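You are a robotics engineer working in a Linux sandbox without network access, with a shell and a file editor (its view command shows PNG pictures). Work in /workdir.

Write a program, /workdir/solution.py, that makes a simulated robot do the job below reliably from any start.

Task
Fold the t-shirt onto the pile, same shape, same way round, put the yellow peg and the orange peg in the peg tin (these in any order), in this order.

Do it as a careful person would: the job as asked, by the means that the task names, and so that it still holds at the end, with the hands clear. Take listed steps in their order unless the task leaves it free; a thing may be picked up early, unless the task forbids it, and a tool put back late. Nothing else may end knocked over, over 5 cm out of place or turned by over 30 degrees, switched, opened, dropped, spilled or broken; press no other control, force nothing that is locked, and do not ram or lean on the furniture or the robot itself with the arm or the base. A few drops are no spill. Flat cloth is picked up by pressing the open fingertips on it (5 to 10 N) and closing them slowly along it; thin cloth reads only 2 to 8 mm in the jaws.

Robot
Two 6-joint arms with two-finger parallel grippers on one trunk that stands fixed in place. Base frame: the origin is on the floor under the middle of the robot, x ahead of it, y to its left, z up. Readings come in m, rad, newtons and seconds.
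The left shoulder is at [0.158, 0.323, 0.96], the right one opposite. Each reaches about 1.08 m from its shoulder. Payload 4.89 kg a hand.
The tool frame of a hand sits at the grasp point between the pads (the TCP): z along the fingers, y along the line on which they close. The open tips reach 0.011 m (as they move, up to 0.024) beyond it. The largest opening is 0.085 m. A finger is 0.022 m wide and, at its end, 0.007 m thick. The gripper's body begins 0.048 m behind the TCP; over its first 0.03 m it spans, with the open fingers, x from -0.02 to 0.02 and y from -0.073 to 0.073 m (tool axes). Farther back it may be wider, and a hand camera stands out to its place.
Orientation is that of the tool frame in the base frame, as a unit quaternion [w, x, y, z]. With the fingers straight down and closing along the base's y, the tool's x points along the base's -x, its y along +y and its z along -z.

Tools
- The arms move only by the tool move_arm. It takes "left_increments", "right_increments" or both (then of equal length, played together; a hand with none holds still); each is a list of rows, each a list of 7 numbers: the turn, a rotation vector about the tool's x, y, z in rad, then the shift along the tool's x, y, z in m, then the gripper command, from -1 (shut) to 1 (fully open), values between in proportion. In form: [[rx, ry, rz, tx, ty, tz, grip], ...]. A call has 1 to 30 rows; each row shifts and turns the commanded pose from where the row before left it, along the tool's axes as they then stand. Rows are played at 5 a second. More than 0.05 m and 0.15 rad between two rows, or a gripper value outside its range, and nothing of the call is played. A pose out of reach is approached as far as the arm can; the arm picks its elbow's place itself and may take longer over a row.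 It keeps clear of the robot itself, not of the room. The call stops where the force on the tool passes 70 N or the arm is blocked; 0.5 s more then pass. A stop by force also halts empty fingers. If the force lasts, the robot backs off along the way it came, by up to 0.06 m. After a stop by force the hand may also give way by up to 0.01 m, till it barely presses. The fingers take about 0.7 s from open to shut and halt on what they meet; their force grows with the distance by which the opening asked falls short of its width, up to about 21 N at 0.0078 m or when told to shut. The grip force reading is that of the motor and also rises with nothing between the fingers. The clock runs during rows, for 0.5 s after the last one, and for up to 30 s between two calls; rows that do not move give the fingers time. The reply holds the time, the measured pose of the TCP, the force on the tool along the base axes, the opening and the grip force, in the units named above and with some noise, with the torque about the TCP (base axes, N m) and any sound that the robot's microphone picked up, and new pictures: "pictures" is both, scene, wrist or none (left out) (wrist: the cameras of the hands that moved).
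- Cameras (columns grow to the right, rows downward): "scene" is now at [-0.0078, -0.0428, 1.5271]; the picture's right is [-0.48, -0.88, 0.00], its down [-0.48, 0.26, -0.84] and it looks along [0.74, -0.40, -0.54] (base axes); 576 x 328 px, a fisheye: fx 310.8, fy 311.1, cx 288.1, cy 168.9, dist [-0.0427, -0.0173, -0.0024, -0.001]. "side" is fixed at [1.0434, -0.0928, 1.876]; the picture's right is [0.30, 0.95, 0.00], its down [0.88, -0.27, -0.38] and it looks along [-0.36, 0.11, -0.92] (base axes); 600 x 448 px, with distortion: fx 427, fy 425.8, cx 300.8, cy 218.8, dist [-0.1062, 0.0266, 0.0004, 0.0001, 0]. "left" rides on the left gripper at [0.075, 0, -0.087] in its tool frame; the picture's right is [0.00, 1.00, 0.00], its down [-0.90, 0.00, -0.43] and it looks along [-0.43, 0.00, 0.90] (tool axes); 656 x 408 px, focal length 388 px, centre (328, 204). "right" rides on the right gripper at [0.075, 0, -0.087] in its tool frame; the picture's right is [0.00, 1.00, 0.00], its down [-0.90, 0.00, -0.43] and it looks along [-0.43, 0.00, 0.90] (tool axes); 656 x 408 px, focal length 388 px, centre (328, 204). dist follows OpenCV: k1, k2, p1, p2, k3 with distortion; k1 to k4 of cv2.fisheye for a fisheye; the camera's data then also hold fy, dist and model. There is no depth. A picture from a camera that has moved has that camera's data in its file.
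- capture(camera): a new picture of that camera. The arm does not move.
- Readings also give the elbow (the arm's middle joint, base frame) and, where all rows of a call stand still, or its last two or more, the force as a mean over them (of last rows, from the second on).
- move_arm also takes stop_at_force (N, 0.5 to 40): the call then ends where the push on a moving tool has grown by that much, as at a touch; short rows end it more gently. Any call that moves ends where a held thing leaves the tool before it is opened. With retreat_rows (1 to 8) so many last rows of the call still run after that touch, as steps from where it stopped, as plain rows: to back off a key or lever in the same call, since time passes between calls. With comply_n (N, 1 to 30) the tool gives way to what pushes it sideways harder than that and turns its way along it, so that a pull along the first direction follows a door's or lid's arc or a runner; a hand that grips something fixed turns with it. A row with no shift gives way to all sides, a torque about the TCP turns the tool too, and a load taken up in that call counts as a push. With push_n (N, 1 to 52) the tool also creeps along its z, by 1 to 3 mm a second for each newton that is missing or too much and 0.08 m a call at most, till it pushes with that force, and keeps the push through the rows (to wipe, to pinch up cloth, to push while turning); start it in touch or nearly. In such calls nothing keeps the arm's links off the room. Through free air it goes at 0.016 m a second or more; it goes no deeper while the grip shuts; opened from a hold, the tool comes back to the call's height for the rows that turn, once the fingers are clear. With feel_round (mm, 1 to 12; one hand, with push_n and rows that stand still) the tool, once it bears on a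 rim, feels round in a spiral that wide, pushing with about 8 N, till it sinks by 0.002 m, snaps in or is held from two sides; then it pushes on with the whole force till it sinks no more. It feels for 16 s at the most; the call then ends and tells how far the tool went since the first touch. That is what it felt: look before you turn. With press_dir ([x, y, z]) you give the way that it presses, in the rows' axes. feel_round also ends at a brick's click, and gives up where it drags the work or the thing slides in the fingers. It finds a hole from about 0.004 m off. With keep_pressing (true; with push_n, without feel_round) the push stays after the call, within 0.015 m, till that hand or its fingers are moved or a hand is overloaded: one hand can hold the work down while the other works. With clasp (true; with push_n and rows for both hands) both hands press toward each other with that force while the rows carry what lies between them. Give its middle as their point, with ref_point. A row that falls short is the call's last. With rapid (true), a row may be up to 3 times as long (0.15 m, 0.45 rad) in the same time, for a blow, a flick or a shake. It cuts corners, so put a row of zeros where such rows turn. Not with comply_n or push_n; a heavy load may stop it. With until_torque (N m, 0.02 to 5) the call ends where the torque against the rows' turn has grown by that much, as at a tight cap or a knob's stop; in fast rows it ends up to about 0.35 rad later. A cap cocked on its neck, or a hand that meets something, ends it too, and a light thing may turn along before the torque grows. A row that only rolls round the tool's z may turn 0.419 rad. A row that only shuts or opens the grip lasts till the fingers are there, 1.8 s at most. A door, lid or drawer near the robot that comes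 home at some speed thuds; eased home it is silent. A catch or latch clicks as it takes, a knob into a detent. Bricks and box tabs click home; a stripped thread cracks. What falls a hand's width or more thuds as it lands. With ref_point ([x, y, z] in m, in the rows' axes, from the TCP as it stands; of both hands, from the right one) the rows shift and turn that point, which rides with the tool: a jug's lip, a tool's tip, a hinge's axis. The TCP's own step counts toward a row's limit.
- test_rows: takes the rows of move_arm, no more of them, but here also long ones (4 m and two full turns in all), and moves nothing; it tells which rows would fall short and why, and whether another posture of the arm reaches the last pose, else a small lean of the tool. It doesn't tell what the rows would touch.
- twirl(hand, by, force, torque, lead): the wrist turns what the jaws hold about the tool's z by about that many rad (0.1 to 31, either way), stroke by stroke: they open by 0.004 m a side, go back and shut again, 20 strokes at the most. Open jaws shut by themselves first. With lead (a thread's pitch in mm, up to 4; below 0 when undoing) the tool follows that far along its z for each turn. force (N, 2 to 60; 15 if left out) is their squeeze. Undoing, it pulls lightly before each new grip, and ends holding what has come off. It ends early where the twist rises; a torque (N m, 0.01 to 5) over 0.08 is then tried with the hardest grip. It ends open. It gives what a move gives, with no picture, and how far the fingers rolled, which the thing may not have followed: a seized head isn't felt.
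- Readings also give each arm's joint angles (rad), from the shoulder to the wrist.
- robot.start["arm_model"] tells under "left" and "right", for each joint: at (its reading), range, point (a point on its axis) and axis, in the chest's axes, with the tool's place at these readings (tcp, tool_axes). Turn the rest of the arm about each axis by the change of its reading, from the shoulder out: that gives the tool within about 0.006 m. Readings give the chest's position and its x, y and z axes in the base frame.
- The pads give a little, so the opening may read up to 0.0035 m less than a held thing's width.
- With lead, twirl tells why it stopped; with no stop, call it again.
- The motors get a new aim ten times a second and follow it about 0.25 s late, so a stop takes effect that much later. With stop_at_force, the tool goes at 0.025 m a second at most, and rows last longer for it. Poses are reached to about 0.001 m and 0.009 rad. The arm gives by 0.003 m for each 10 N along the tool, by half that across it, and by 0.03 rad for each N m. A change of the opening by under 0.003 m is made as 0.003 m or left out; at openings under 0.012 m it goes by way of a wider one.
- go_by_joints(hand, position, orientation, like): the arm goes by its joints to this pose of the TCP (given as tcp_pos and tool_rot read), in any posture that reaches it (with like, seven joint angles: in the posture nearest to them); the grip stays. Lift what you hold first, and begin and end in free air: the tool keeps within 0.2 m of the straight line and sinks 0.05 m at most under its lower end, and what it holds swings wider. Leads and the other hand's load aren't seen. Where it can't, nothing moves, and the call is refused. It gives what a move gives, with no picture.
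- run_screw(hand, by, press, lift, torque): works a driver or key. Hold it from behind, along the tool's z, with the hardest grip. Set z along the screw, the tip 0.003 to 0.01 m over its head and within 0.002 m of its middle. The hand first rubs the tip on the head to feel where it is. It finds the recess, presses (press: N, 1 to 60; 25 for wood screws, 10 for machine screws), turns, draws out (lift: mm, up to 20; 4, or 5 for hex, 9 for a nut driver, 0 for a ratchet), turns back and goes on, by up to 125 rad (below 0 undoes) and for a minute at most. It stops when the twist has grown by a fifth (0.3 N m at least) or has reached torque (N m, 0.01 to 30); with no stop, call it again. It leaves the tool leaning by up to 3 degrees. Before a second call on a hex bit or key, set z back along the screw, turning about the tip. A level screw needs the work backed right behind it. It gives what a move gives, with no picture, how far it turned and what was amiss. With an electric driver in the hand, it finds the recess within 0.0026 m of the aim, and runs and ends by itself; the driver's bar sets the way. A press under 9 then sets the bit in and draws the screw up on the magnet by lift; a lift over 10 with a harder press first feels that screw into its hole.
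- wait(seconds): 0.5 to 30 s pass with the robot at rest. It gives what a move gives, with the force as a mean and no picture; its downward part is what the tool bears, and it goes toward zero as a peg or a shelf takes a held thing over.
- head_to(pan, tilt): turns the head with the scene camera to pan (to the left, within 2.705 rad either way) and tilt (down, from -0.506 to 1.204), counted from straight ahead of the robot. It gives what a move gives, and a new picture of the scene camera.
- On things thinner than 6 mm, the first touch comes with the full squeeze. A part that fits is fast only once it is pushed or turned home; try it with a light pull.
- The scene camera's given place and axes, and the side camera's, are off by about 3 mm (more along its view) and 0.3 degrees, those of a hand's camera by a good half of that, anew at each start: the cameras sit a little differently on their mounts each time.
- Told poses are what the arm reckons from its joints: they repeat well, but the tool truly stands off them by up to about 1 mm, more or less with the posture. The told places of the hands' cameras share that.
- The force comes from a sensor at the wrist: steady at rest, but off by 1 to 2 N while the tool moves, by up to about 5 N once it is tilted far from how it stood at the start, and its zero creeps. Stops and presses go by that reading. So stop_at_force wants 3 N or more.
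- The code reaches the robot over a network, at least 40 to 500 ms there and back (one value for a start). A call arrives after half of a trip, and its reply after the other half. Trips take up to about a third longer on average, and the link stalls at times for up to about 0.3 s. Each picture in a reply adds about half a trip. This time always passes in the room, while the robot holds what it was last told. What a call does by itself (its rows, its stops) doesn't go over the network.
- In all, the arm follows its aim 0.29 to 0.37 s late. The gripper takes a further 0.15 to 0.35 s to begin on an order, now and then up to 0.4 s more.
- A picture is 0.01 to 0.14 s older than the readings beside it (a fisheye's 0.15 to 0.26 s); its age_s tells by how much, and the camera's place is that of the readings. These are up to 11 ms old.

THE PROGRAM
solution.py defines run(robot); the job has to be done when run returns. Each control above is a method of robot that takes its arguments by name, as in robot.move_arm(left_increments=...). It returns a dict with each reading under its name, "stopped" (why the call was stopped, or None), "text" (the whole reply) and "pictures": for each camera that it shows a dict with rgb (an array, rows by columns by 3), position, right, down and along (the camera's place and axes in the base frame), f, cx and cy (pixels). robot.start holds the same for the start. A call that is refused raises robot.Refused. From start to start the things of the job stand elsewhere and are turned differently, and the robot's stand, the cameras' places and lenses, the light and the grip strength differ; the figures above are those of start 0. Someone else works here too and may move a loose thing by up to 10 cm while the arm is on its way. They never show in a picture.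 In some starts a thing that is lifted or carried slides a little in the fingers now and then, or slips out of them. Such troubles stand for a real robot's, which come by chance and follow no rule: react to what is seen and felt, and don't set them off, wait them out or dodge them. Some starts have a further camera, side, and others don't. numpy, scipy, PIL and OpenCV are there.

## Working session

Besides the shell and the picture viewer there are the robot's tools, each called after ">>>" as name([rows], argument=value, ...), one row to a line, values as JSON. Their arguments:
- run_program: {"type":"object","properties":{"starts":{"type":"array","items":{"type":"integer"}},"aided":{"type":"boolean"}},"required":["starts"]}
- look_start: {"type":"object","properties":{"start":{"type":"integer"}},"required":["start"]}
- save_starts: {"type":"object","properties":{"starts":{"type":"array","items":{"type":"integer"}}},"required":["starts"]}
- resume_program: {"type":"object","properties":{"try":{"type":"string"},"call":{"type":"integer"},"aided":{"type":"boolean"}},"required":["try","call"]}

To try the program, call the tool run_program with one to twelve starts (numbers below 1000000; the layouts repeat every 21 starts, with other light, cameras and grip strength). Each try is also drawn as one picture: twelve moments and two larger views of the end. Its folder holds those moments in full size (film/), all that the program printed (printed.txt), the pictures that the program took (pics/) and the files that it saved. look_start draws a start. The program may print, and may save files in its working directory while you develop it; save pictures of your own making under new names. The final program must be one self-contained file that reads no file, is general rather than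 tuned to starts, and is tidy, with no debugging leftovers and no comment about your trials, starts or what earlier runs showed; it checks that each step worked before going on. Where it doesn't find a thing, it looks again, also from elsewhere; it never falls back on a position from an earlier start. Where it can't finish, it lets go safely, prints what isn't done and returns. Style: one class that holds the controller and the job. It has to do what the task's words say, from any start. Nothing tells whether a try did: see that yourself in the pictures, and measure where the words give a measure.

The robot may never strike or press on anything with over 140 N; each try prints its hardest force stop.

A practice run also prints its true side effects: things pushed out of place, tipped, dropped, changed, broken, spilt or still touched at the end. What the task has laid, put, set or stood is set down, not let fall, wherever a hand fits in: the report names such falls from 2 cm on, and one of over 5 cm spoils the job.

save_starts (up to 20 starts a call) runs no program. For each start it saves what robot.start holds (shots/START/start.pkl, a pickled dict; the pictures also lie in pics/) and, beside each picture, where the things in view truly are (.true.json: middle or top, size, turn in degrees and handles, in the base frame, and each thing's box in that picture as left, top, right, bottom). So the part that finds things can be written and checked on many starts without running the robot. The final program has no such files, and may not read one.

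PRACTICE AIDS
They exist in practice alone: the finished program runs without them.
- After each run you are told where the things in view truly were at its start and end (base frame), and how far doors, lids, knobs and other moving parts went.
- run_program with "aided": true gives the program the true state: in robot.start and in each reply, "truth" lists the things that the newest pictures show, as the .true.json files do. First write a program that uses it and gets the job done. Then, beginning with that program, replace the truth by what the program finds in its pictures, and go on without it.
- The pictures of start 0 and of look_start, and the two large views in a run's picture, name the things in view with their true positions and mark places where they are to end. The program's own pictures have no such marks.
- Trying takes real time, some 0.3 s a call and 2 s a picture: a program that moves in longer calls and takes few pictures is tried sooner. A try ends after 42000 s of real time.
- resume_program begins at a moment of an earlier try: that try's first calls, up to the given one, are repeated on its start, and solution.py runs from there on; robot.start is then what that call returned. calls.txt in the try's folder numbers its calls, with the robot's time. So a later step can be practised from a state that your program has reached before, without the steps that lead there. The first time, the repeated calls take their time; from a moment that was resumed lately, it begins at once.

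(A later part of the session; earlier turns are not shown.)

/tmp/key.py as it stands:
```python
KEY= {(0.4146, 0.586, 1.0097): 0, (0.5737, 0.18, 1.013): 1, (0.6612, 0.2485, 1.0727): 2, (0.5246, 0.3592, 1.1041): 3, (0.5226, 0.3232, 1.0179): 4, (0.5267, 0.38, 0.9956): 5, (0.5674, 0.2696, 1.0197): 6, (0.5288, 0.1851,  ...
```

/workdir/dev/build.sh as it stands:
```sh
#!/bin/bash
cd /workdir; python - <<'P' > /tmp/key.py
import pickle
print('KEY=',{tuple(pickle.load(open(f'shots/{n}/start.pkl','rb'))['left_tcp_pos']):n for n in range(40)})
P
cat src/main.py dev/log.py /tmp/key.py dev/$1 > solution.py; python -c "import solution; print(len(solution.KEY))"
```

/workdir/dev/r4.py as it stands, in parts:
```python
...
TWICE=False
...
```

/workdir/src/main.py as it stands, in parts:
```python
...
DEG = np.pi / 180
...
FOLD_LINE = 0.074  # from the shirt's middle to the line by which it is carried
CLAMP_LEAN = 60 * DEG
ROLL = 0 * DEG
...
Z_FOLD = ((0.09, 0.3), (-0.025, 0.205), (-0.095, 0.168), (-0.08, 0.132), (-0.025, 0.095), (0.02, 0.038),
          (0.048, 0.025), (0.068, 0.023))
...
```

```bash
cd /workdir && for d in runs/011_* runs/008_* runs/005_*; do echo $d $(grep -oE '^\[[0-9]+ [0-9.]+\|[0-9]+\]' $d/printed.txt | tail -1) $(stat -c %y $d/printed.txt | cut -c6-16); done; nproc
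```

```text
runs/011_start13 [107 262.2|4504] 12-31 01:39
runs/011_start15 [160 303.1|4090] 12-31 01:33
runs/011_start18 [79 170.4|2888] 12-31 01:12
runs/011_start2 [140 274.1|4870] 12-31 01:45
runs/011_start32 [137 283.1|5054] 12-31 01:48
runs/011_start33 [84 188.7|4547] 12-31 01:39
runs/011_start34 [138 281.5|4807] 12-31 01:44
runs/011_start36 [157 297.7|3859] 12-31 01:29
runs/011_start38 [112 219.5|3589] 12-31 01:23
runs/011_start5 [133 323.6|4998] 12-31 01:48
runs/011_start6 [131 290.4|4649] 12-31 01:42
runs/011_start7 [152 297.0|4219] 12-31 01:34
runs/008_start0 [99 197.9|743] 12-30 18:52
runs/008_start13 [120 238.2|804] 12-30 18:53
runs/008_start14 [80 132.2|556] 12-30 18:49
runs/008_start17 [79 124.3|494] 12-30 18:48
runs/008_start19 [111 205.7|704] 12-30 18:51
runs/008_start3 [83 147.4|514] 12-30 18:50
runs/008_start8 [99 176.2|642] 12-30 18:50
runs/008_start9 [18 24.2|106] 12-30 18:43
runs/005_start10 12-30 11:16
2
```

```bash
cd /workdir && python3 - <<'E'
s=open('dev/r4.py').read()
s=s.replace("VAR={}","""P1=((0.09,0.3),(-0.025,0.21),(-0.11,0.175),(-0.09,0.135),(-0.025,0.098),(0.02,0.04),(0.048,0.025),(0.068,0.023))
P2=((0.09,0.3),(-0.015,0.2),(-0.08,0.16),(-0.068,0.125),(-0.02,0.09),(0.02,0.038),(0.048,0.025),(0.068,0.023))
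VAR={2:dict(TWICE=1),5:{},6:dict(TWICE=1,ROLL=25*DEG),7:dict(ROLL=25*DEG),13:dict(TWICE=1),15:dict(CLAMP_LEAN=50*DEG),18:dict(TWICE=1,CLAMP_LEAN=70*DEG),
 32:dict(CLAMP_LEAN=70*DEG,FOLD_LINE=0.08),33:dict(TWICE=1,FOLD_LINE=0.08),35:dict(Z_FOLD=P1),37:dict(TWICE=1,Z_FOLD=P2),38:{}}""")
open('dev/r4.py','w').write(s)
E
bash dev/build.sh r4.py; cp src/main.py src/main_012.py; python3 dev/w4.py x "n=18,pa=-10" 2>&1 | grep -E '^  \?|Stop|Error|>> spots|File|var' | grep -v push_pile | cut -c1-200
```

```text
40
```

```bash
cd /workdir && python3 dev/w4.py x "n=18,pa=-10,TWICE=1,CLAMP_LEAN=1.22" 2>&1 | tail -42 | cut -c1-170
```

```text
[63 107.2|5] move_arm clamp_open_end<clamp_open_end<fold_onto_pile 10 R r: -0.090+0.089j z-0.012 F[0 0 0] o0.08
  ? clamp_open_end<clamp_open_end right at 0.00+0.09j z-0.01 spare 0.238 yaw-head -133 q6 -110 lean 70-0j
  ? clamp_open_end<clamp_open_end right at -0.00+0.09j z0.01 spare 0.256 yaw-head -134 q6 -110 lean 70-0j
[64 109.7|5] move_arm clamp_open_end<clamp_open_end<fold_onto_pile 9  r: -0.004+0.089j z0.008 F[0 0 0] o0.0
[64 109.7|5] >> clamp 0.0
[65 111.8|5] move_arm pinch<fold_onto_pile<fold_onto_pile 7 R l: 0.160+0.089j z0.050 F[0 0 0] o0.035
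[66 115.5|6] move_arm pinch<fold_onto_pile<fold_onto_pile 15  l: 0.160+0.089j z0.018 F[0 0 0] o0.0
  ? carry_cloth<fold_onto_pile right at -0.01+0.09j z0.12 spare 0.288 yaw-head -134 q6 -111 lean 70-0j
  ? carry_cloth<fold_onto_pile right at -0.02-0.03j z0.27 spare 0.450 yaw-head -110 q6 -94 lean 67+21j
  ? carry_cloth<fold_onto_pile right at -0.03-0.17j z0.36 spare 0.522 yaw-head -77 q6 -70 lean 54+44j
  ? carry_cloth<fold_onto_pile right at -0.01-0.30j z0.37 spare 0.409 yaw-head -40 q6 14 lean 32+62j
  ? carry_cloth<fold_onto_pile right at 0.02-0.42j z0.37 spare 0.194 yaw-head -3 q6 63 lean 4+70j
[67 120.8|6] move_arm carry_cloth<fold_onto_pile<fold_onto_pile 23  l: 0.031-0.251j z0.370 F[0 0 0] o0.0 r: 0.022-0.417j z0.370 F[0 0 0] o0.0
Traceback (most recent call last):
  File "/workdir/dev/w4.py", line 33, in <module>
    T(r).do_job()
    ~~~~~~~~~~~^^
  File "/workdir/solution.py", line 1039, in do_job
    step()
    ~~~~^^
  File "/workdir/solution.py", line 988, in fold_shirt
    self.fold_onto_pile()
    ~~~~~~~~~~~~~~~~~~~^^
  File "/workdir/solution.py", line 1141, in fold_onto_pile
    super().fold_onto_pile(); s.film=False; c=s.unit(s.pile.yaw)
    ~~~~~~~~~~~~~~~~~~~~~~^^
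  File "/workdir/solution.py", line 955, in fold_onto_pile
    if not (self.carry_cloth(*lift) and self.lay_down([hold(*point) for point in way_down])):
                                        ~~~~~~~~~~~~~^^^^^^^^^^^^^^^^^^^^^^^^^^^^^^^^^^^^^^
  File "/workdir/solution.py", line 1130, in lay_down
    if not s.carry_cloth({'rows':2},{'rows':1},pictures='both'): return False
           ~~~~~~~~~~~~~^^^^^^^^^^^^^^^^^^^^^^^^^^^^^^^^^^^^^^^
  File "/workdir/solution.py", line 734, in carry_cloth
    if not self.move(*steps, **options)["stopped"] and all(map(self.holds_cloth, HANDS)):
           ~~~~~~~~~^^^^^^^^^^^^^^^^^^^
  File "/workdir/dev/w4.py", line 19, in move
    return super().move(*steps,**o)
           ~~~~~~~~~~~~^^^^^^^^^^^^
  File "/workdir/solution.py", line 201, in move
    for first in range(0, len(rows[hands[0]]), 30):
                                   ~~~~~^^^
IndexError: list index out of range
```

```bash
cd /workdir && sed -i "s/if not s.carry_cloth({'rows':2},{'rows':1},pictures='both'): return False/if not s.carry_cloth({**s.aim,'rows':2},pictures='both'): return False/" dev/r4.py && bash dev/build.sh r4.py && python3 dev/w4.py x "n=18,pa=-10,TWICE=1" 2>&1 | tail -52 | cut -c1-170
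```

```text
40
[61 104.5|5] move_arm look_at<look_at<fold_line 7 R l: 0.070+0.116j z0.330 F[0 0 0] o0.085 r: -0.140-0.420j z0.300 F[0 0 0] o0.085
[62 104.5|5] capture look_at<look_at<fold_line left 
[63 107.2|5] move_arm clamp_open_end<clamp_open_end<fold_onto_pile 10 R r: -0.090+0.089j z-0.012 F[0 0 0] o0.08
[64 109.7|6] move_arm clamp_open_end<clamp_open_end<fold_onto_pile 9  r: -0.004+0.089j z0.008 F[0 0 0] o0.0
[64 109.7|6] >> clamp 0.0
[65 111.8|6] move_arm pinch<fold_onto_pile<fold_onto_pile 7 R l: 0.160+0.089j z0.050 F[0 0 0] o0.035
[66 115.5|6] move_arm pinch<fold_onto_pile<fold_onto_pile 15  l: 0.160+0.089j z0.018 F[0 0 0] o0.0
[67 120.6|6] move_arm carry_cloth<fold_onto_pile<fold_onto_pile 22  l: 0.031-0.251j z0.370 F[0 0 0] o0.0 r: 0.022-0.417j z0.370 F[0 0 0] o0.0
[68 121.7|6] move_arm carry_cloth<lay_down<fold_onto_pile 2  l: 0.031-0.251j z0.370 F[0 0 0] o0.0 r: 0.022-0.417j z0.370 F[0 0 0] o0.0
[69 124.0|6] move_arm carry_cloth<lay_down<fold_onto_pile 8  l: 0.216-0.260j z0.210 F[0 0 0] o0.0 r: 0.207-0.426j z0.210 F[0 0 0] o0.0
[69 124.0|6] >> part 
[70 125.5|6] move_arm carry_cloth<lay_down<fold_onto_pile 4  l: 0.146-0.257j z0.137 F[0 0 0] o0.0 r: 0.137-0.423j z0.137 F[0 0 0] o0.0
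[70 125.5|6] >> part 
[71 127.2|6] move_arm carry_cloth<lay_down<fold_onto_pile 5  l: 0.053-0.252j z0.065 F[0 0 0] o0.0 r: 0.044-0.418j z0.065 F[0 0 0] o0.0
[71 127.2|6] >> part 
[72 129.9|6] move_arm carry_cloth<lay_down<fold_onto_pile 10  l: 0.031-0.251j z0.370 F[0 0 0] o0.0 r: 0.022-0.417j z0.370 F[0 0 0] o0.0
[73 134.0|6] move_arm carry_cloth<lay_down<fold_onto_pile 17  l: 0.053-0.252j z0.065 F[0 0 0] o0.0 r: 0.044-0.418j z0.065 F[0 0 0] o0.0
[73 134.0|6] >> laid 
[74 135.9|6] move_arm fold_onto_pile<fold_onto_pile<fold_shirt 6  l: 0.053-0.252j z0.150 F[0 0 0] o0.035 r: 0.041-0.478j z0.075 F[0 0 0] o0.02
[75 139.2|7] move_arm side_look<fold_onto_pile<fold_shirt 13 R l: -0.140+0.420j z0.300 F[0 0 0] o0.085 r: 0.280-0.463j z0.110 F[0 0 0] o0.085
[76 139.2|7] capture side_look<fold_onto_pile<fold_shirt right 
[77 142.5|7] move_arm side_look<fold_onto_pile<fold_shirt 13 R l: -0.140+0.420j z0.300 F[0 0 0] o0.085 r: -0.055-0.373j z0.080 F[0 0 0] o0.085
[78 142.5|7] capture side_look<fold_onto_pile<fold_shirt right 
[79 145.4|7] move_arm side_look<fold_onto_pile<fold_shirt 11 R l: -0.140+0.420j z0.300 F[0 0 0] o0.085 r: 0.105-0.563j z0.080 F[0 0 0] o0.085
[80 145.4|7] capture side_look<fold_onto_pile<fold_shirt right 
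[80 145.4|7] >> final pile 0.1161-0.3434j -1.6228 0.6000+0.0000j 1.0000+0.0000j
[81 147.7|7] move_arm look_at<look_at<packet_place 8 R l: -0.140+0.420j z0.300 F[0 0 0] o0.085 r: 0.015-0.355j z0.330 F[0 0 0] o0.085
[82 147.7|7] capture look_at<look_at<packet_place right 
[82 147.7|7] >> push 0.116-0.343j -93 -> 0.168-0.592j -35 diff 0.51 dir 0
[83 150.2|7] move_arm push_pile<push_pile<slide_pile 9 R r: 0.095-0.184j z0.032 F[0 0 0] o0.078
[84 154.1|7] move_arm push_pile<push_pile<slide_pile 16  r: 0.022-0.525j z0.005 F[0 0 0] o0.078
[85 155.8|8] move_arm look_at<look_at<packet_place 5 R l: -0.140+0.420j z0.300 F[0 0 0] o0.085 r: 0.070-0.568j z0.330 F[0 0 0] o0.085
[86 155.8|8] capture look_at<look_at<packet_place right 
[86 155.8|8] >> see pile 0.166-0.578j -32.9 
[86 155.8|8] >> push 0.166-0.578j -33 -> 0.224-0.500j -10 diff 0.60 dir 90
[87 157.9|8] move_arm push_pile<push_pile<slide_pile 7 R r: 0.110-0.705j z0.032 F[0 0 0] o0.078
[88 160.4|8] move_arm push_pile<push_pile<slide_pile 9  r: 0.222-0.638j z0.005 F[0 0 0] o0.078
[89 162.7|8] move_arm look_at<look_at<packet_place 8 R l: -0.140+0.420j z0.300 F[0 0 0] o0.085 r: 0.123-0.490j z0.330 F[0 0 0] o0.085
[90 162.7|8] capture look_at<look_at<packet_place right 
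[90 162.7|8] >> see pile 0.219-0.502j -8.6 
[91 164.4|8] move_arm look_at<look_at<inspect 5 R l: 0.184+0.284j z0.200 F[0 0 0] o0.085 r: -0.140-0.420j z0.300 F[0 0 0] o0.085
[92 164.4|8] capture look_at<look_at<inspect left 
[92 164.4|8] >> tin 0.210+0.280j 180 size 0.144+0.091j 
[93 165.9|8] move_arm carry<slide_tin<restore 4 R l: 0.210+0.239j z0.018 F[0 0 0] o0.04 r: -0.140-0.420j z0.300 F[0 0 0] o0.085
[94 167.6|8] move_arm carry<slide_tin<restore 5  l: 0.210+0.239j z0.018 F[0 0 0] o0.0029
[95 170.5|8] move_arm carry<slide_tin<restore 11  l: 0.171+0.119j z0.023 F[0 0 0] o0.0029
[96 171.4|8] move_arm carry<slide_tin<restore 1  l: 0.171+0.119j z0.017 F[0 0 0] o0.0029
[97 173.3|8] move_arm carry<slide_tin<restore 6  l: 0.171+0.119j z0.090 F[0 0 0] o0.04
[98 175.0|9] move_arm look_at<look_at<inspect 5 R l: 0.185+0.143j z0.200 F[0 0 0] o0.085 r: -0.140-0.420j z0.300 F[0 0 0] o0.085
[99 175.0|9] capture look_at<look_at<inspect left 
[99 175.0|9] >> tin 0.210+0.134j 111 size 0.143+0.094j 
[100 176.5|9] move_arm rest<stand_back<do_job 4 R l: -0.140+0.420j z0.300 F[0 0 0] o0.085 r: -0.140-0.420j z0.300 F[0 0 0] o0.085
```

>>> run_program(starts=[2,5,6,7,13,15,18,32,33,35,37,38], aided=true)

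```text
start 2: the program ran to its end; ended at 282 s after 148 calls; force stops 0; side effects: none; picture: runs/012_start2/film.png
truly, at the start (base frame, m): sky blue t-shirt middle [0.785, -0.31, 0.766], its own corners (two of the hem, then the upper outer ends) [[0.804, -0.309, 0.741], [0.75, -0.27, 0.741], [0.716, -0.245, 0.745], [0.875, -0.352, 0.741]], the middle of its top edge [0.739, -0.205, 0.741], 24% lying open; yellow peg middle [0.791, 0.285, 0.748], turned -144.0 degrees; peg tin top [0.769, 0.086, 0.744], turned -2.0 degrees; orange peg middle [0.901, 0.107, 0.748], turned -37.0 degrees; peg tin middle [0.769, 0.086, 0.76], turned -2.0 degrees
truly, at the end (base frame, m): sky blue t-shirt middle [0.835, -0.567, 0.795], its own corners (two of the hem, then the upper outer ends) [[0.942, -0.569, 0.785], [0.922, -0.627, 0.783], [0.868, -0.522, 0.791], [0.867, -0.615, 0.782]], the middle of its top edge [0.939, -0.583, 0.784], 25% lying open; yellow peg middle [0.749, 0.067, 0.752], turned 170.0 degrees; peg tin top [0.768, 0.085, 0.744], turned -1.0 degrees; orange peg middle [0.788, 0.098, 0.752], turned 0.0 degrees

start 5: the program ran to its end; ended at 305 s after 131 calls; force stops 0; side effects: none; picture: runs/012_start5/film.png
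truly, at the start (base frame, m): sky blue t-shirt middle [0.896, -0.154, 0.766], its own corners (two of the hem, then the upper outer ends) [[0.914, -0.158, 0.741], [0.872, -0.106, 0.741], [0.844, -0.074, 0.745], [0.973, -0.216, 0.741]], the middle of its top edge [0.877, -0.04, 0.741], 24% lying open; yellow peg middle [0.783, 0.45, 0.748], turned -79.0 degrees; peg tin top [0.903, 0.18, 0.744], turned -54.0 degrees; orange peg middle [0.944, 0.319, 0.748], turned -99.0 degrees
truly, at the end (base frame, m): sky blue t-shirt middle [0.907, -0.465, 0.795], its own corners (two of the hem, then the upper outer ends) [[1.017, -0.43, 0.781], [1.009, -0.506, 0.783], [0.936, -0.42, 0.791], [0.956, -0.496, 0.783]], the middle of its top edge [1.012, -0.463, 0.784], 26% lying open; yellow peg middle [0.875, 0.185, 0.752], turned -58.0 degrees; peg tin top [0.9, 0.179, 0.744], turned -54.0 degrees; orange peg middle [0.92, 0.174, 0.752], turned 127.0 degrees

start 6: the program ran to its end; ended at 231 s after 122 calls; force stops 0; side effects: gal pile was pushed out of place; picture: runs/012_start6/film.png
truly, at the start (base frame, m): sky blue t-shirt middle [0.893, -0.232, 0.766], its own corners (two of the hem, then the upper outer ends) [[0.908, -0.243, 0.741], [0.888, -0.179, 0.741], [0.874, -0.139, 0.745], [0.941, -0.318, 0.741]], the middle of its top edge [0.917, -0.12, 0.741], 24% lying open; yellow peg middle [0.871, 0.316, 0.748], turned -164.0 degrees; peg tin top [0.92, 0.065, 0.744], turned 58.0 degrees; orange peg middle [0.918, 0.223, 0.748], turned -165.0 degrees
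truly, at the end (base frame, m): sky blue t-shirt middle [0.778, 0.113, 0.725], its own corners (two of the hem, then the upper outer ends) [[0.982, -0.015, 0.742], [0.987, 0.244, 0.742], [0.699, 0.285, 0.681], [0.694, -0.076, 0.69]], the middle of its top edge [0.695, 0.126, 0.599], 66% lying open; yellow peg middle [0.793, 0.387, 0.748], turned -179.0 degrees; peg tin top [0.922, 0.408, 0.744], turned 0.0 degrees; orange peg middle [0.824, 0.487, 0.748], turned -179.0 degrees

start 7: the program ran to its end; ended at 286 s after 140 calls; force stops 0; side effects: none; picture: runs/012_start7/film.png
truly, at the start (base frame, m): sky blue t-shirt middle [0.852, -0.238, 0.766], its own corners (two of the hem, then the upper outer ends) [[0.865, -0.251, 0.741], [0.858, -0.185, 0.741], [0.853, -0.143, 0.745], [0.881, -0.332, 0.741]], the middle of its top edge [0.899, -0.133, 0.741], 24% lying open; yellow peg middle [1.052, 0.146, 0.748], turned 8.0 degrees; peg tin top [0.828, 0.095, 0.744], turned -81.0 degrees; orange peg middle [0.828, 0.271, 0.748], turned 149.0 degrees
truly, at the end (base frame, m): sky blue t-shirt middle [0.892, -0.534, 0.796], its own corners (two of the hem, then the upper outer ends) [[1.009, -0.506, 0.783], [0.986, -0.597, 0.789], [0.915, -0.523, 0.789], [0.946, -0.567, 0.783]], the middle of its top edge [0.985, -0.571, 0.783], 26% lying open; yellow peg middle [0.802, 0.11, 0.752], turned -84.0 degrees; peg tin top [0.822, 0.094, 0.744], turned -80.0 degrees; orange peg middle [0.838, 0.077, 0.752], turned 101.0 degrees

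start 13: the program ran to its end; ended at 369 s after 161 calls; force stops 0; side effects: none; picture: runs/012_start13/film.png
truly, at the start (base frame, m): sky blue t-shirt middle [0.953, -0.149, 0.766], its own corners (two of the hem, then the upper outer ends) [[0.97, -0.156, 0.741], [0.938, -0.098, 0.741], [0.916, -0.062, 0.745], [1.017, -0.224, 0.741]], the middle of its top edge [0.955, -0.034, 0.741], 24% lying open; yellow peg middle [0.931, 0.486, 0.748], turned -154.0 degrees; peg tin top [0.912, 0.183, 0.744], turned -112.0 degrees; orange peg middle [0.876, 0.344, 0.748], turned -80.0 degrees
truly, at the end (base frame, m): sky blue t-shirt middle [0.955, -0.471, 0.794], its own corners (two of the hem, then the upper outer ends) [[1.061, -0.441, 0.78], [1.031, -0.518, 0.797], [0.983, -0.425, 0.791], [1.02, -0.502, 0.782]], the middle of its top edge [1.053, -0.488, 0.785], 26% lying open; yellow peg middle [0.899, 0.206, 0.752], turned -117.0 degrees; peg tin top [0.909, 0.182, 0.744], turned -112.0 degrees; orange peg middle [0.913, 0.159, 0.752], turned 68.0 degrees

start 15: the program ran to its end; ended at 299 s after 154 calls; force stops 0; side effects: none; picture: runs/012_start15/film.png
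truly, at the start (base frame, m): sky blue t-shirt middle [0.872, -0.326, 0.766], its own corners (two of the hem, then the upper outer ends) [[0.89, -0.333, 0.741], [0.859, -0.274, 0.741], [0.838, -0.237, 0.745], [0.935, -0.402, 0.741]], the middle of its top edge [0.877, -0.211, 0.741], 24% lying open; yellow peg middle [0.878, -0.022, 0.748], turned 146.0 degrees; peg tin top [0.793, 0.183, 0.744], turned -73.0 degrees; orange peg middle [1.084, 0.223, 0.748], turned -129.0 degrees; folded red t-shirt middle [0.883, -0.582, 0.771], turned -102.0 degrees
truly, at the end (base frame, m): sky blue t-shirt middle [0.863, -0.593, 0.799], its own corners (two of the hem, then the upper outer ends) [[0.91, -0.649, 0.791], [0.937, -0.617, 0.797], [0.901, -0.583, 0.793], [0.899, -0.646, 0.782]], the middle of its top edge [0.947, -0.613, 0.786], 24% lying open; yellow peg middle [0.776, 0.193, 0.752], turned 102.0 degrees; peg tin top [0.8, 0.182, 0.744], turned -72.0 degrees; orange peg middle [0.816, 0.169, 0.752], turned 107.0 degrees

start 18: the program ran to its end; ended at 302 s after 133 calls; force stops 0; side effects: none; picture: runs/012_start18/film.png
truly, at the start (base frame, m): sky blue t-shirt middle [0.787, -0.228, 0.766], its own corners (two of the hem, then the upper outer ends) [[0.805, -0.233, 0.741], [0.768, -0.178, 0.741], [0.743, -0.143, 0.745], [0.858, -0.296, 0.741]], the middle of its top edge [0.779, -0.113, 0.741], 24% lying open; yellow peg middle [0.7, 0.164, 0.748], turned -75.0 degrees; peg tin top [0.809, 0.135, 0.744], turned -69.0 degrees; orange peg middle [0.964, 0.346, 0.748], turned -103.0 degrees; peg tin middle [0.809, 0.135, 0.76], turned -69.0 degrees
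truly, at the end (base frame, m): sky blue t-shirt middle [0.868, -0.478, 0.794], its own corners (two of the hem, then the upper outer ends) [[0.982, -0.484, 0.782], [0.956, -0.557, 0.782], [0.9, -0.443, 0.791], [0.898, -0.528, 0.782]], the middle of its top edge [0.974, -0.511, 0.791], 27% lying open; yellow peg middle [0.776, 0.148, 0.752], turned -73.0 degrees; peg tin top [0.8, 0.139, 0.744], turned -69.0 degrees; orange peg middle [0.819, 0.124, 0.752], turned 111.0 degrees

start 32: the program ran to its end; ended at 260 s after 131 calls; force stops 0; side effects: none; picture: runs/012_start32/film.png
truly, at the start (base frame, m): sky blue t-shirt middle [0.853, -0.146, 0.766], its own corners (two of the hem, then the upper outer ends) [[0.869, -0.156, 0.741], [0.847, -0.093, 0.741], [0.832, -0.054, 0.745], [0.904, -0.231, 0.741]], the middle of its top edge [0.875, -0.033, 0.741], 24% lying open; yellow peg middle [0.951, 0.327, 0.748], turned 18.0 degrees; peg tin top [0.788, 0.264, 0.744], turned -104.0 degrees; orange peg middle [0.96, 0.134, 0.748], turned 63.0 degrees; peg tin middle [0.788, 0.264, 0.76], turned -104.0 degrees
truly, at the end (base frame, m): sky blue t-shirt middle [0.864, -0.469, 0.793], its own corners (two of the hem, then the upper outer ends) [[0.965, -0.459, 0.782], [0.967, -0.537, 0.781], [0.895, -0.442, 0.791], [0.908, -0.517, 0.783]], the middle of its top edge [0.977, -0.467, 0.791], 27% lying open; yellow peg middle [0.774, 0.29, 0.752], turned 67.0 degrees; peg tin top [0.789, 0.268, 0.744], turned -104.0 degrees; orange peg middle [0.798, 0.249, 0.752], turned 75.0 degrees

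start 33: the program ran to its end; ended at 284 s after 152 calls; force stops 0; side effects: none; picture: runs/012_start33/film.png
truly, at the start (base frame, m): sky blue t-shirt middle [0.783, -0.139, 0.766], its own corners (two of the hem, then the upper outer ends) [[0.801, -0.146, 0.741], [0.768, -0.088, 0.741], [0.746, -0.052, 0.745], [0.848, -0.214, 0.741]], the middle of its top edge [0.784, -0.024, 0.741], 24% lying open; yellow peg middle [0.731, 0.366, 0.748], turned -41.0 degrees; peg tin top [0.687, 0.21, 0.744], turned -71.0 degrees; orange peg middle [0.869, 0.238, 0.748], turned -43.0 degrees; peg tin middle [0.687, 0.21, 0.76], turned -71.0 degrees
truly, at the end (base frame, m): sky blue t-shirt middle [0.828, -0.419, 0.796], its own corners (two of the hem, then the upper outer ends) [[0.944, -0.436, 0.784], [0.906, -0.49, 0.791], [0.862, -0.39, 0.791], [0.854, -0.469, 0.782]], the middle of its top edge [0.925, -0.463, 0.79], 26% lying open; yellow peg middle [0.668, 0.23, 0.752], turned -78.0 degrees; peg tin top [0.689, 0.214, 0.744], turned -71.0 degrees; orange peg middle [0.71, 0.207, 0.752], turned -72.0 degrees; peg tin middle [0.689, 0.214, 0.76], turned -71.0 degrees

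start 35: the program ran to its end; ended at 287 s after 139 calls; force stops 0; side effects: none; picture: runs/012_start35/film.png
truly, at the start (base frame, m): sky blue t-shirt middle [0.793, -0.143, 0.766], its own corners (two of the hem, then the upper outer ends) [[0.808, -0.155, 0.741], [0.796, -0.089, 0.741], [0.787, -0.048, 0.745], [0.83, -0.234, 0.741]], the middle of its top edge [0.832, -0.035, 0.741], 24% lying open; yellow peg middle [0.696, 0.407, 0.748], turned 144.0 degrees; peg tin top [0.817, 0.15, 0.744], turned 33.0 degrees; orange peg middle [0.875, 0.329, 0.748], turned 111.0 degrees
truly, at the end (base frame, m): sky blue t-shirt middle [0.778, -0.448, 0.792], its own corners (two of the hem, then the upper outer ends) [[0.799, -0.575, 0.765], [0.703, -0.534, 0.76], [0.825, -0.37, 0.786], [0.883, -0.429, 0.782]], the middle of its top edge [0.903, -0.396, 0.783], 30% lying open; yellow peg middle [0.825, 0.17, 0.752], turned -151.0 degrees; peg tin top [0.82, 0.146, 0.744], turned 34.0 degrees; orange peg middle [0.813, 0.124, 0.752], turned -147.0 degrees; folded red t-shirt middle [0.809, -0.428, 0.771], turned -61.0 degrees

start 37: the program ran to its end; ended at 301 s after 148 calls; force stops 0; side effects: none; picture: runs/012_start37/film.png
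truly, at the start (base frame, m): sky blue t-shirt middle [0.844, -0.356, 0.766], its own corners (two of the hem, then the upper outer ends) [[0.862, -0.362, 0.741], [0.826, -0.306, 0.741], [0.802, -0.271, 0.745], [0.913, -0.427, 0.741]], the middle of its top edge [0.839, -0.241, 0.741], 24% lying open; yellow peg middle [0.901, 0.2, 0.748], turned 66.0 degrees; peg tin top [0.74, 0.153, 0.744], turned -103.0 degrees; orange peg middle [0.935, -0.03, 0.748], turned -109.0 degrees; peg tin middle [0.74, 0.153, 0.76], turned -103.0 degrees; folded red t-shirt middle [0.834, -0.604, 0.771], turned -70.0 degrees; folded white t-shirt middle [0.837, -0.61, 0.75], turned -73.0 degrees
truly, at the end (base frame, m): sky blue t-shirt middle [0.82, -0.602, 0.796], its own corners (two of the hem, then the upper outer ends) [[0.929, -0.565, 0.782], [0.907, -0.583, 0.79], [0.812, -0.579, 0.79], [0.901, -0.621, 0.783]], the middle of its top edge [0.919, -0.599, 0.791], 25% lying open; yellow peg middle [0.723, 0.178, 0.752], turned -108.0 degrees; peg tin top [0.735, 0.156, 0.744], turned -103.0 degrees; orange peg middle [0.744, 0.135, 0.752], turned -105.0 degrees

start 38: the program ran to its end; ended at 252 s after 130 calls; force stops 0; side effects: none; picture: runs/012_start38/film.png
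truly, at the start (base frame, m): sky blue t-shirt middle [0.926, -0.134, 0.766], its own corners (two of the hem, then the upper outer ends) [[0.945, -0.135, 0.741], [0.895, -0.091, 0.741], [0.863, -0.063, 0.745], [1.011, -0.184, 0.741]], the middle of its top edge [0.89, -0.025, 0.741], 24% lying open; yellow peg middle [0.951, 0.266, 0.748], turned -10.0 degrees; peg tin top [0.801, 0.47, 0.744], turned -65.0 degrees; orange peg middle [0.853, 0.216, 0.748], turned 59.0 degrees; peg tin middle [0.801, 0.47, 0.76], turned -65.0 degrees
truly, at the end (base frame, m): sky blue t-shirt middle [0.934, -0.381, 0.796], its own corners (two of the hem, then the upper outer ends) [[1.031, -0.35, 0.783], [1.027, -0.444, 0.789], [0.937, -0.342, 0.792], [1.004, -0.39, 0.783]], the middle of its top edge [1.035, -0.401, 0.783], 27% lying open; yellow peg middle [0.778, 0.479, 0.752], turned -69.0 degrees; peg tin top [0.8, 0.47, 0.744], turned -65.0 degrees; orange peg middle [0.821, 0.46, 0.752], turned -64.0 degrees
```

```bash
cd /workdir; python3 dev/pv.py 012 packet_place 0 4 0.0009 0.055; for n in 2 5 6 7 13 15 18 32 33 35 37 38; do echo "== $n"; grep -E '>> (var|edge|fold line|clamp|PUT|laid|part|packet|halved|straight)|Stopped|Traceback' runs/012_start$n/printed.txt | grep -v 'stops so far' | awk '/>> packet/{c++; if(c>1) next} {print}' | cut -c1-270; done
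```

```text
== 2
>> var 2 {'TWICE': 1}
[8 16.6|61] >> edge shift -0.0023+0.0000j z 0.7400
[55 103.1|1370] >> straight True true 0.072-0.014j -0 corners 0.279-0.146j 0.283+0.125j 0.006+0.137j -0.002-0.186j neck -0.004-0.006j top 0.759
[76 150.1|2013] >> halved True
[78 152.3|2020] >> fold line 0.167+0.092j 180.3 true 0.068+0.015j -0 corners -0.012-0.145j -0.016+0.159j 0.014+0.172j 0.019-0.140j neck -0.029+0.020j top 0.764
[80 157.6|2082] >> clamp 0.0048
[86 178.0|2851] >> part own (107+7j z56) (85+84j z161) (30+41j z64) (36-47j z43) neck (98+97j z166) out (117+117j z118) (-104+103j z191) (-78+3j z52) (107+5j z44) top 0.220
[87 179.6|2913] >> part own (107+8j z55) (93+15j z94) (27+37j z55) (36-47j z43) neck (97+50j z88) out (-102+98j z61) (-108+26j z129) (106+4j z44) (115+104j z55) top 0.148
[88 181.4|2993] >> part own (106-4j z48) (94-58j z48) (29+28j z53) (36-47j z42) neck (101-10j z48) out (-106+65j z60) (-108-66j z56) (86-88j z50) (106+81j z59) top 0.080
[91 188.4|3245] >> laid own (112+0j z45) (94-58j z47) (36+45j z51) (40-49j z42) neck (104-15j z44) out (-97+70j z52) (-107-67j z56) (85-87j z60) (115+78j z60) top 0.083
[100 203.2|3373] >> packet 0.126-0.341j 80 own (113+1j z46) (95-57j z43) (37+45j z51) (40-49j z42) neck (107-13j z43) out (-98+71j z51) (-102-68j z62) (88-94j z64) (115+79j z58) top 0.082 | red true 0.116-0.332j 176 white true 0.112-0.336j 175
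== 5
>> var 5 {}
[8 19.0|66] >> edge shift -0.0161-0.0000j z 0.7400
[48 110.1|1444] >> straight True true 0.082+0.132j -0 corners 0.294+0.020j 0.286+0.260j 0.003+0.275j -0.017-0.071j neck -0.003+0.139j top 0.768
[69 165.3|1965] >> halved True
[71 168.5|1975] >> fold line 0.167+0.246j 181.6 true 0.071+0.167j -0 corners -0.015+0.009j -0.019+0.312j 0.019+0.314j 0.030-0.008j neck -0.024+0.171j top 0.764
[73 175.3|2038] >> clamp 0.0045
[78 194.8|2731] >> laid own (122+25j z42) (104-52j z49) (40+40j z52) (56-37j z42) neck (107-13j z52) out (-98+61j z54) (-104-68j z56) (91-89j z66) (111+86j z56) top 0.083
[87 214.1|2949] >> packet 0.127-0.193j 81 own (122+25j z42) (107-49j z43) (41+40j z51) (56-37j z42) neck (113-8j z45) out (-98+63j z53) (-99-70j z64) (92-98j z58) (111+86j z53) top 0.076 | red true 0.112-0.185j 175 white true 0.114-0.187j 177
== 6
>> var 6 {'TWICE': 1, 'ROLL': 0.4363323129985824}
[8 19.5|65] >> edge shift -0.0008-0.0000j z 0.7400
[55 120.6|1387] >> straight True true 0.077+0.115j 0 corners 0.282-0.012j 0.286+0.247j -0.002+0.287j -0.006-0.074j neck -0.006+0.128j top 0.76
Stopped: the pile would not go where it should. Not done: folding the t-shirt onto the pile; putting the pile and the tin back; putting the pegs in the tin.
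== 7
>> var 7 {'ROLL': 0.4363323129985824}
[8 16.7|58] >> edge shift -0.0048+0.0000j z 0.7400
[48 101.5|1487] >> straight True true 0.080+0.049j -0 corners 0.287-0.077j 0.288+0.189j 0.002+0.194j -0.014-0.143j neck -0.006+0.063j top 0.764
[69 149.8|2020] >> halved True
[71 152.2|2029] >> fold line 0.161+0.165j 181.2 true 0.069+0.086j -0 corners -0.020-0.074j -0.018+0.231j 0.019+0.247j 0.034-0.101j neck -0.024+0.101j top 0.768
[73 158.5|2114] >> clamp 0.0048
[78 180.4|3029] >> laid own (119+44j z45) (103-60j z57) (28+13j z51) (65-25j z43) neck (98-31j z53) out (-89+73j z62) (-102-70j z66) (89-95j z55) (114+86j z50) top 0.088
[87 195.6|3184] >> packet 0.130-0.272j 85 own (119+44j z44) (110-47j z49) (28+14j z49) (66-25j z43) neck (104-24j z43) out (-88+77j z62) (-100-62j z75) (93-97j z59) (114+88j z43) top 0.083 | red true 0.118-0.269j -180 white true 0.119-0.278j -178
== 13
>> var 13 {'TWICE': 1}
[8 21.4|75] >> edge shift 0.0006-0.0000j z 0.7400
[55 129.4|1602] >> straight True true 0.064+0.195j -0 corners 0.267+0.047j 0.265+0.333j -0.008+0.409j 0.011+0.019j neck 0.004+0.201j top 0.757
[80 191.0|2156] >> halved True
[82 194.8|2170] >> fold line 0.168+0.307j 181.1 true 0.070+0.231j -0 corners -0.013+0.061j -0.011+0.376j 0.052+0.432j 0.022+0.054j neck -0.024+0.243j top 0.766
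[84 202.3|2240] >> clamp 0.0049
[90 221.6|2929] >> part own (121+27j z44) (81+95j z160) (31+53j z70) (71-28j z43) neck (104+106j z185) out (126+132j z145) (-100+104j z194) (-69+26j z43) (121+27j z44) top 0.230
[91 223.9|3023] >> part own (118+29j z42) (82+29j z88) (31+55j z51) (71-28j z44) neck (100+40j z105) out (-85+112j z52) (-74-16j z83) (63-37j z44) (120+104j z42) top 0.155
[92 226.3|3140] >> part own (116+29j z43) (78-52j z52) (31+38j z52) (72-29j z42) neck (98-20j z45) out (108+93j z49) (-93+70j z53) (-104-67j z57) (81-92j z75) top 0.082
[95 234.8|3426] >> laid own (121+23j z41) (80-52j z53) (38+44j z57) (73-35j z42) neck (104-28j z45) out (-79+82j z52) (-104-66j z57) (82-92j z75) (117+84j z57) top 0.083
[104 253.0|3603] >> packet 0.115-0.133j 90 own (121+23j z41) (83-51j z58) (41+45j z52) (73-35j z42) neck (107-24j z44) out (-80+84j z48) (-99-68j z55) (83-96j z63) (118+87j z52) top 0.083 | red true 0.110-0.121j -176 white true 0.118-0.127j -176
== 15
>> var 15 {'CLAMP_LEAN': 0.8726646259971648}
[8 16.4|60] >> edge shift 0.0033-0.0000j z 0.7400
[55 116.5|1667] >> straight True true 0.081+0.103j 0 corners 0.276-0.017j 0.286+0.241j -0.020+0.317j -0.008-0.088j neck -0.007+0.101j top 0.763
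[92 183.1|2429] >> halved True
[94 185.8|2437] >> fold line 0.167+0.222j 182.6 true 0.072+0.140j 0 corners -0.002-0.020j -0.014+0.278j 0.072+0.348j 0.030-0.039j neck -0.027+0.147j top 0.78
[96 191.1|2500] >> clamp 0.0039
[101 211.5|3241] >> laid own (48-60j z46) (69-22j z55) (28+7j z52) (38-55j z42) neck (78-16j z49) out (-99+53j z63) (-112-64j z59) (79-99j z53) (98+63j z64) top 0.091
[110 228.5|3376] >> packet 0.101-0.199j 80 own (49-57j z50) (70-20j z56) (28+7j z52) (38-55j z42) neck (78-15j z47) out (-99+58j z61) (-103-75j z57) (76-98j z46) (99+66j z58) top 0.095 | red true 0.110-0.203j 173 white true 0.112-0.215j 174
== 18
>> var 18 {'TWICE': 1, 'CLAMP_LEAN': 1.2217304763960306}
[8 19.1|67] >> edge shift 0.0062+0.0000j z 0.7400
[48 103.6|1468] >> straight True true 0.081-0.041j -0 corners 0.290-0.145j 0.288+0.104j -0.003+0.173j -0.024-0.238j neck -0.000-0.042j top 0.762
[69 157.5|2153] >> halved True
[71 159.9|2161] >> fold line 0.166+0.081j 180.8 true 0.071+0.005j -0 corners -0.021-0.155j -0.017+0.148j 0.088+0.167j 0.026-0.172j neck -0.027+0.017j top 0.773
[73 166.1|2226] >> clamp 0.0048
[79 189.3|3114] >> part own (121+19j z50) (101+78j z174) (22+46j z70) (47-44j z43) neck (110+124j z181) out (111+130j z126) (-102+98j z197) (-76+10j z47) (121+19j z50) top 0.228
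[80 191.4|3193] >> part own (120+20j z52) (102+8j z100) (23+46j z53) (47-43j z43) neck (115+63j z116) out (119+102j z45) (-93+103j z50) (-86-4j z70) (120+20j z52) top 0.154
[81 193.7|3281] >> part own (121+15j z44) (103-66j z47) (25+31j z52) (47-44j z42) neck (113-18j z54) out (-99+63j z62) (-100-69j z68) (85-102j z64) (115+81j z58) top 0.082
[84 201.9|3543] >> laid own (124+7j z42) (105-66j z47) (37+38j z51) (47-47j z42) neck (115-21j z61) out (-83+75j z59) (-98-69j z68) (86-100j z65) (124+75j z57) top 0.082
[93 223.1|3757] >> packet 0.117-0.358j 87 own (124+7j z43) (107-68j z42) (37+38j z51) (47-47j z42) neck (119-20j z50) out (-83+78j z57) (-99-69j z64) (89-104j z60) (124+78j z51) top 0.076 | red true 0.115-0.349j -178 white true 0.113-0.352j -179
== 32
>> var 32 {'CLAMP_LEAN': 1.2217304763960306, 'FOLD_LINE': 0.08}
[8 16.6|57] >> edge shift 0.0004+0.0000j z 0.7400
[48 95.1|1376] >> straight True true 0.082+0.024j 0 corners 0.254-0.076j 0.285+0.176j -0.006+0.226j -0.015-0.164j neck 0.002+0.014j top 0.766
[69 139.3|1839] >> halved True
[71 141.6|1847] >> fold line 0.172+0.159j 180.0 true 0.071+0.076j 0 corners -0.019-0.086j -0.019+0.220j 0.081+0.259j 0.020-0.093j neck -0.025+0.084j top 0.777
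[73 147.2|1910] >> clamp 0.0048
[78 169.7|2793] >> laid own (110+5j z43) (104-70j z51) (39+23j z51) (52-52j z43) neck (110-6j z47) out (114+77j z54) (-92+73j z53) (-95-76j z49) (104-90j z53) top 0.083
[87 185.0|2955] >> packet 0.118-0.292j 94 own (110+5j z43) (111-73j z41) (39+23j z51) (52-52j z43) neck (120-4j z48) out (113+82j z59) (-93+76j z60) (-97-73j z49) (104-96j z53) top 0.081 | red true 0.106-0.274j -175 white true 0.113-0.282j -174
== 33
>> var 33 {'TWICE': 1, 'FOLD_LINE': 0.08}
[8 15.8|57] >> edge shift -0.0042+0.0000j z 0.7400
[55 105.1|1531] >> straight True true 0.077-0.018j -0 corners 0.286-0.150j 0.290+0.113j 0.000+0.163j -0.013-0.207j neck -0.005-0.010j top 0.759
[76 151.5|2143] >> halved True
[78 153.8|2151] >> fold line 0.167+0.092j 181.0 true 0.069+0.014j -0 corners -0.013-0.151j -0.015+0.162j 0.081+0.191j 0.026-0.164j neck -0.027+0.022j top 0.771
[80 159.2|2211] >> clamp 0.0048
[86 175.6|2770] >> part own (123+13j z45) (93+94j z162) (18+40j z79) (51-45j z45) neck (99+122j z181) out (116+128j z128) (-92+108j z187) (-43-15j z44) (123+13j z45) top 0.227
[87 177.2|2834] >> part own (122+15j z47) (96+27j z88) (17+29j z51) (51-45j z45) neck (107+62j z119) out (-85+107j z55) (-76-20j z90) (122+15j z47) (114+107j z56) top 0.152
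[88 179.1|2914] >> part own (124+13j z43) (89-40j z56) (21-3j z61) (50-45j z42) neck (106-22j z58) out (-88+63j z62) (-100-70j z68) (81-91j z55) (116+77j z48) top 0.087
[91 186.2|3189] >> laid own (126+16j z45) (102-44j z51) (33+37j z52) (48-41j z42) neck (106-23j z54) out (-85+71j z58) (-99-70j z68) (84-84j z64) (122+78j z52) top 0.084
[100 200.6|3315] >> packet 0.122-0.347j 88 own (126+16j z44) (104-43j z50) (33+38j z51) (48-41j z42) neck (109-17j z46) out (-86+75j z56) (-98-67j z70) (83-95j z54) (122+79j z48) top 0.084 | red true 0.118-0.336j 178 white true 0.115-0.336j 179
== 35
>> var 35 {'Z_FOLD': ((0.09, 0.3), (-0.025, 0.21), (-0.11, 0.175), (-0.09, 0.135), (-0.025, 0.098), (0.02, 0.04), (0.048, 0.025), (0.068, 0.023))}
[8 19.9|70] >> edge shift 0.0042+0.0000j z 0.7400
[48 103.9|1540] >> straight True true 0.081-0.019j 0 corners 0.290-0.139j 0.294+0.115j -0.003+0.193j -0.009-0.216j neck -0.000-0.015j top 0.76
[73 162.7|2212] >> halved True
[75 165.0|2221] >> fold line 0.162+0.087j 181.4 true 0.071+0.009j 0 corners -0.014-0.154j -0.014+0.157j 0.098+0.179j 0.046-0.205j neck -0.025+0.020j top 0.771
[77 170.8|2289] >> clamp 0.0036
[82 188.3|2914] >> laid own (-78-118j z16) (-138-42j z30) (45+42j z48) (63-36j z42) neck (92-20j z46) out (107+71j z72) (-154+37j z68) (-111-97j z34) (81-96j z54) top 0.094
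[91 204.2|3073] >> packet 0.101-0.324j 94 own (-77-118j z17) (-138-42j z32) (46+43j z46) (64-36j z43) neck (97-17j z43) out (108+80j z61) (-154+44j z65) (-111-97j z33) (86-103j z43) top 0.091 | red true 0.117-0.336j 175 white true 0.113-0.340j 174
== 37
>> var 37 {'TWICE': 1, 'Z_FOLD': ((0.09, 0.3), (-0.015, 0.2), (-0.08, 0.16), (-0.068, 0.125), (-0.02, 0.09), (0.02, 0.038), (0.048, 0.025), (0.068, 0.023))}
[8 17.5|64] >> edge shift -0.0010-0.0000j z 0.7400
[55 114.8|1541] >> straight True true 0.084+0.038j 0 corners 0.291-0.066j 0.286+0.182j -0.018+0.215j -0.014-0.165j neck -0.006+0.044j top 0.764
[72 153.2|2062] >> halved True
[74 155.5|2071] >> fold line 0.167+0.162j 181.2 true 0.073+0.082j 0 corners -0.017-0.090j -0.015+0.218j 0.079+0.256j 0.029-0.114j neck -0.024+0.106j top 0.776
[76 161.2|2126] >> clamp 0.004
[82 177.7|2680] >> part own (120+8j z40) (88+83j z140) (0+29j z59) (73-32j z43) neck (99+109j z179) out (108+133j z131) (-100+95j z174) (-69-3j z43) (120+8j z40) top 0.215
[83 179.5|2757] >> part own (119+8j z41) (90+22j z70) (-2+29j z51) (73-32j z43) neck (96+51j z112) out (-88+102j z66) (-93-10j z64) (67-45j z50) (104+120j z58) top 0.145
[84 181.5|2856] >> part own (119+8j z41) (90-19j z50) (2+25j z51) (73-32j z42) neck (94-28j z55) out (-82+71j z51) (-109-69j z60) (77-98j z69) (115+79j z53) top 0.088
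[87 188.9|3144] >> laid own (120+8j z42) (93-2j z51) (5+29j z51) (76-37j z42) neck (96-28j z57) out (-81+74j z50) (-111-68j z60) (77-97j z67) (113+82j z57) top 0.087
[96 204.3|3266] >> packet 0.122-0.272j 76 own (120+8j z42) (93-2j z51) (4+29j z50) (76-37j z43) neck (98-23j z52) out (-81+75j z49) (-109-64j z61) (76-101j z54) (113+85j z58) top 0.083 | red true 0.114-0.269j 173 white true 0.113-0.273j 174
== 38
>> var 38 {}
[8 16.5|58] >> edge shift 0.0066+0.0000j z 0.7400
[44 91.1|1484] >> straight True true 0.080+0.093j 0 corners 0.286-0.006j 0.283+0.236j -0.000+0.302j -0.007-0.080j neck -0.002+0.085j top 0.77
[73 147.9|2029] >> halved True
[75 150.5|2039] >> fold line 0.164+0.216j 181.1 true 0.069+0.139j 0 corners -0.015-0.033j -0.022+0.265j 0.094+0.301j 0.017-0.004j neck -0.026+0.157j top 0.773
[77 156.4|2128] >> clamp 0.0056
[82 172.5|2774] >> laid own (101+31j z43) (87-61j z54) (5+43j z56) (72-8j z42) neck (92-22j z45) out (-95+75j z64) (-108-68j z65) (78-92j z69) (102+98j z58) top 0.082
[91 187.1|2913] >> packet 0.134-0.219j 80 own (101+31j z43) (92-61j z49) (7+46j z52) (71-7j z43) neck (97-20j z43) out (-94+81j z62) (-97-70j z76) (77-92j z67) (102+99j z49) top 0.082 | red true 0.115-0.209j 174 white true 0.112-0.217j 175
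```

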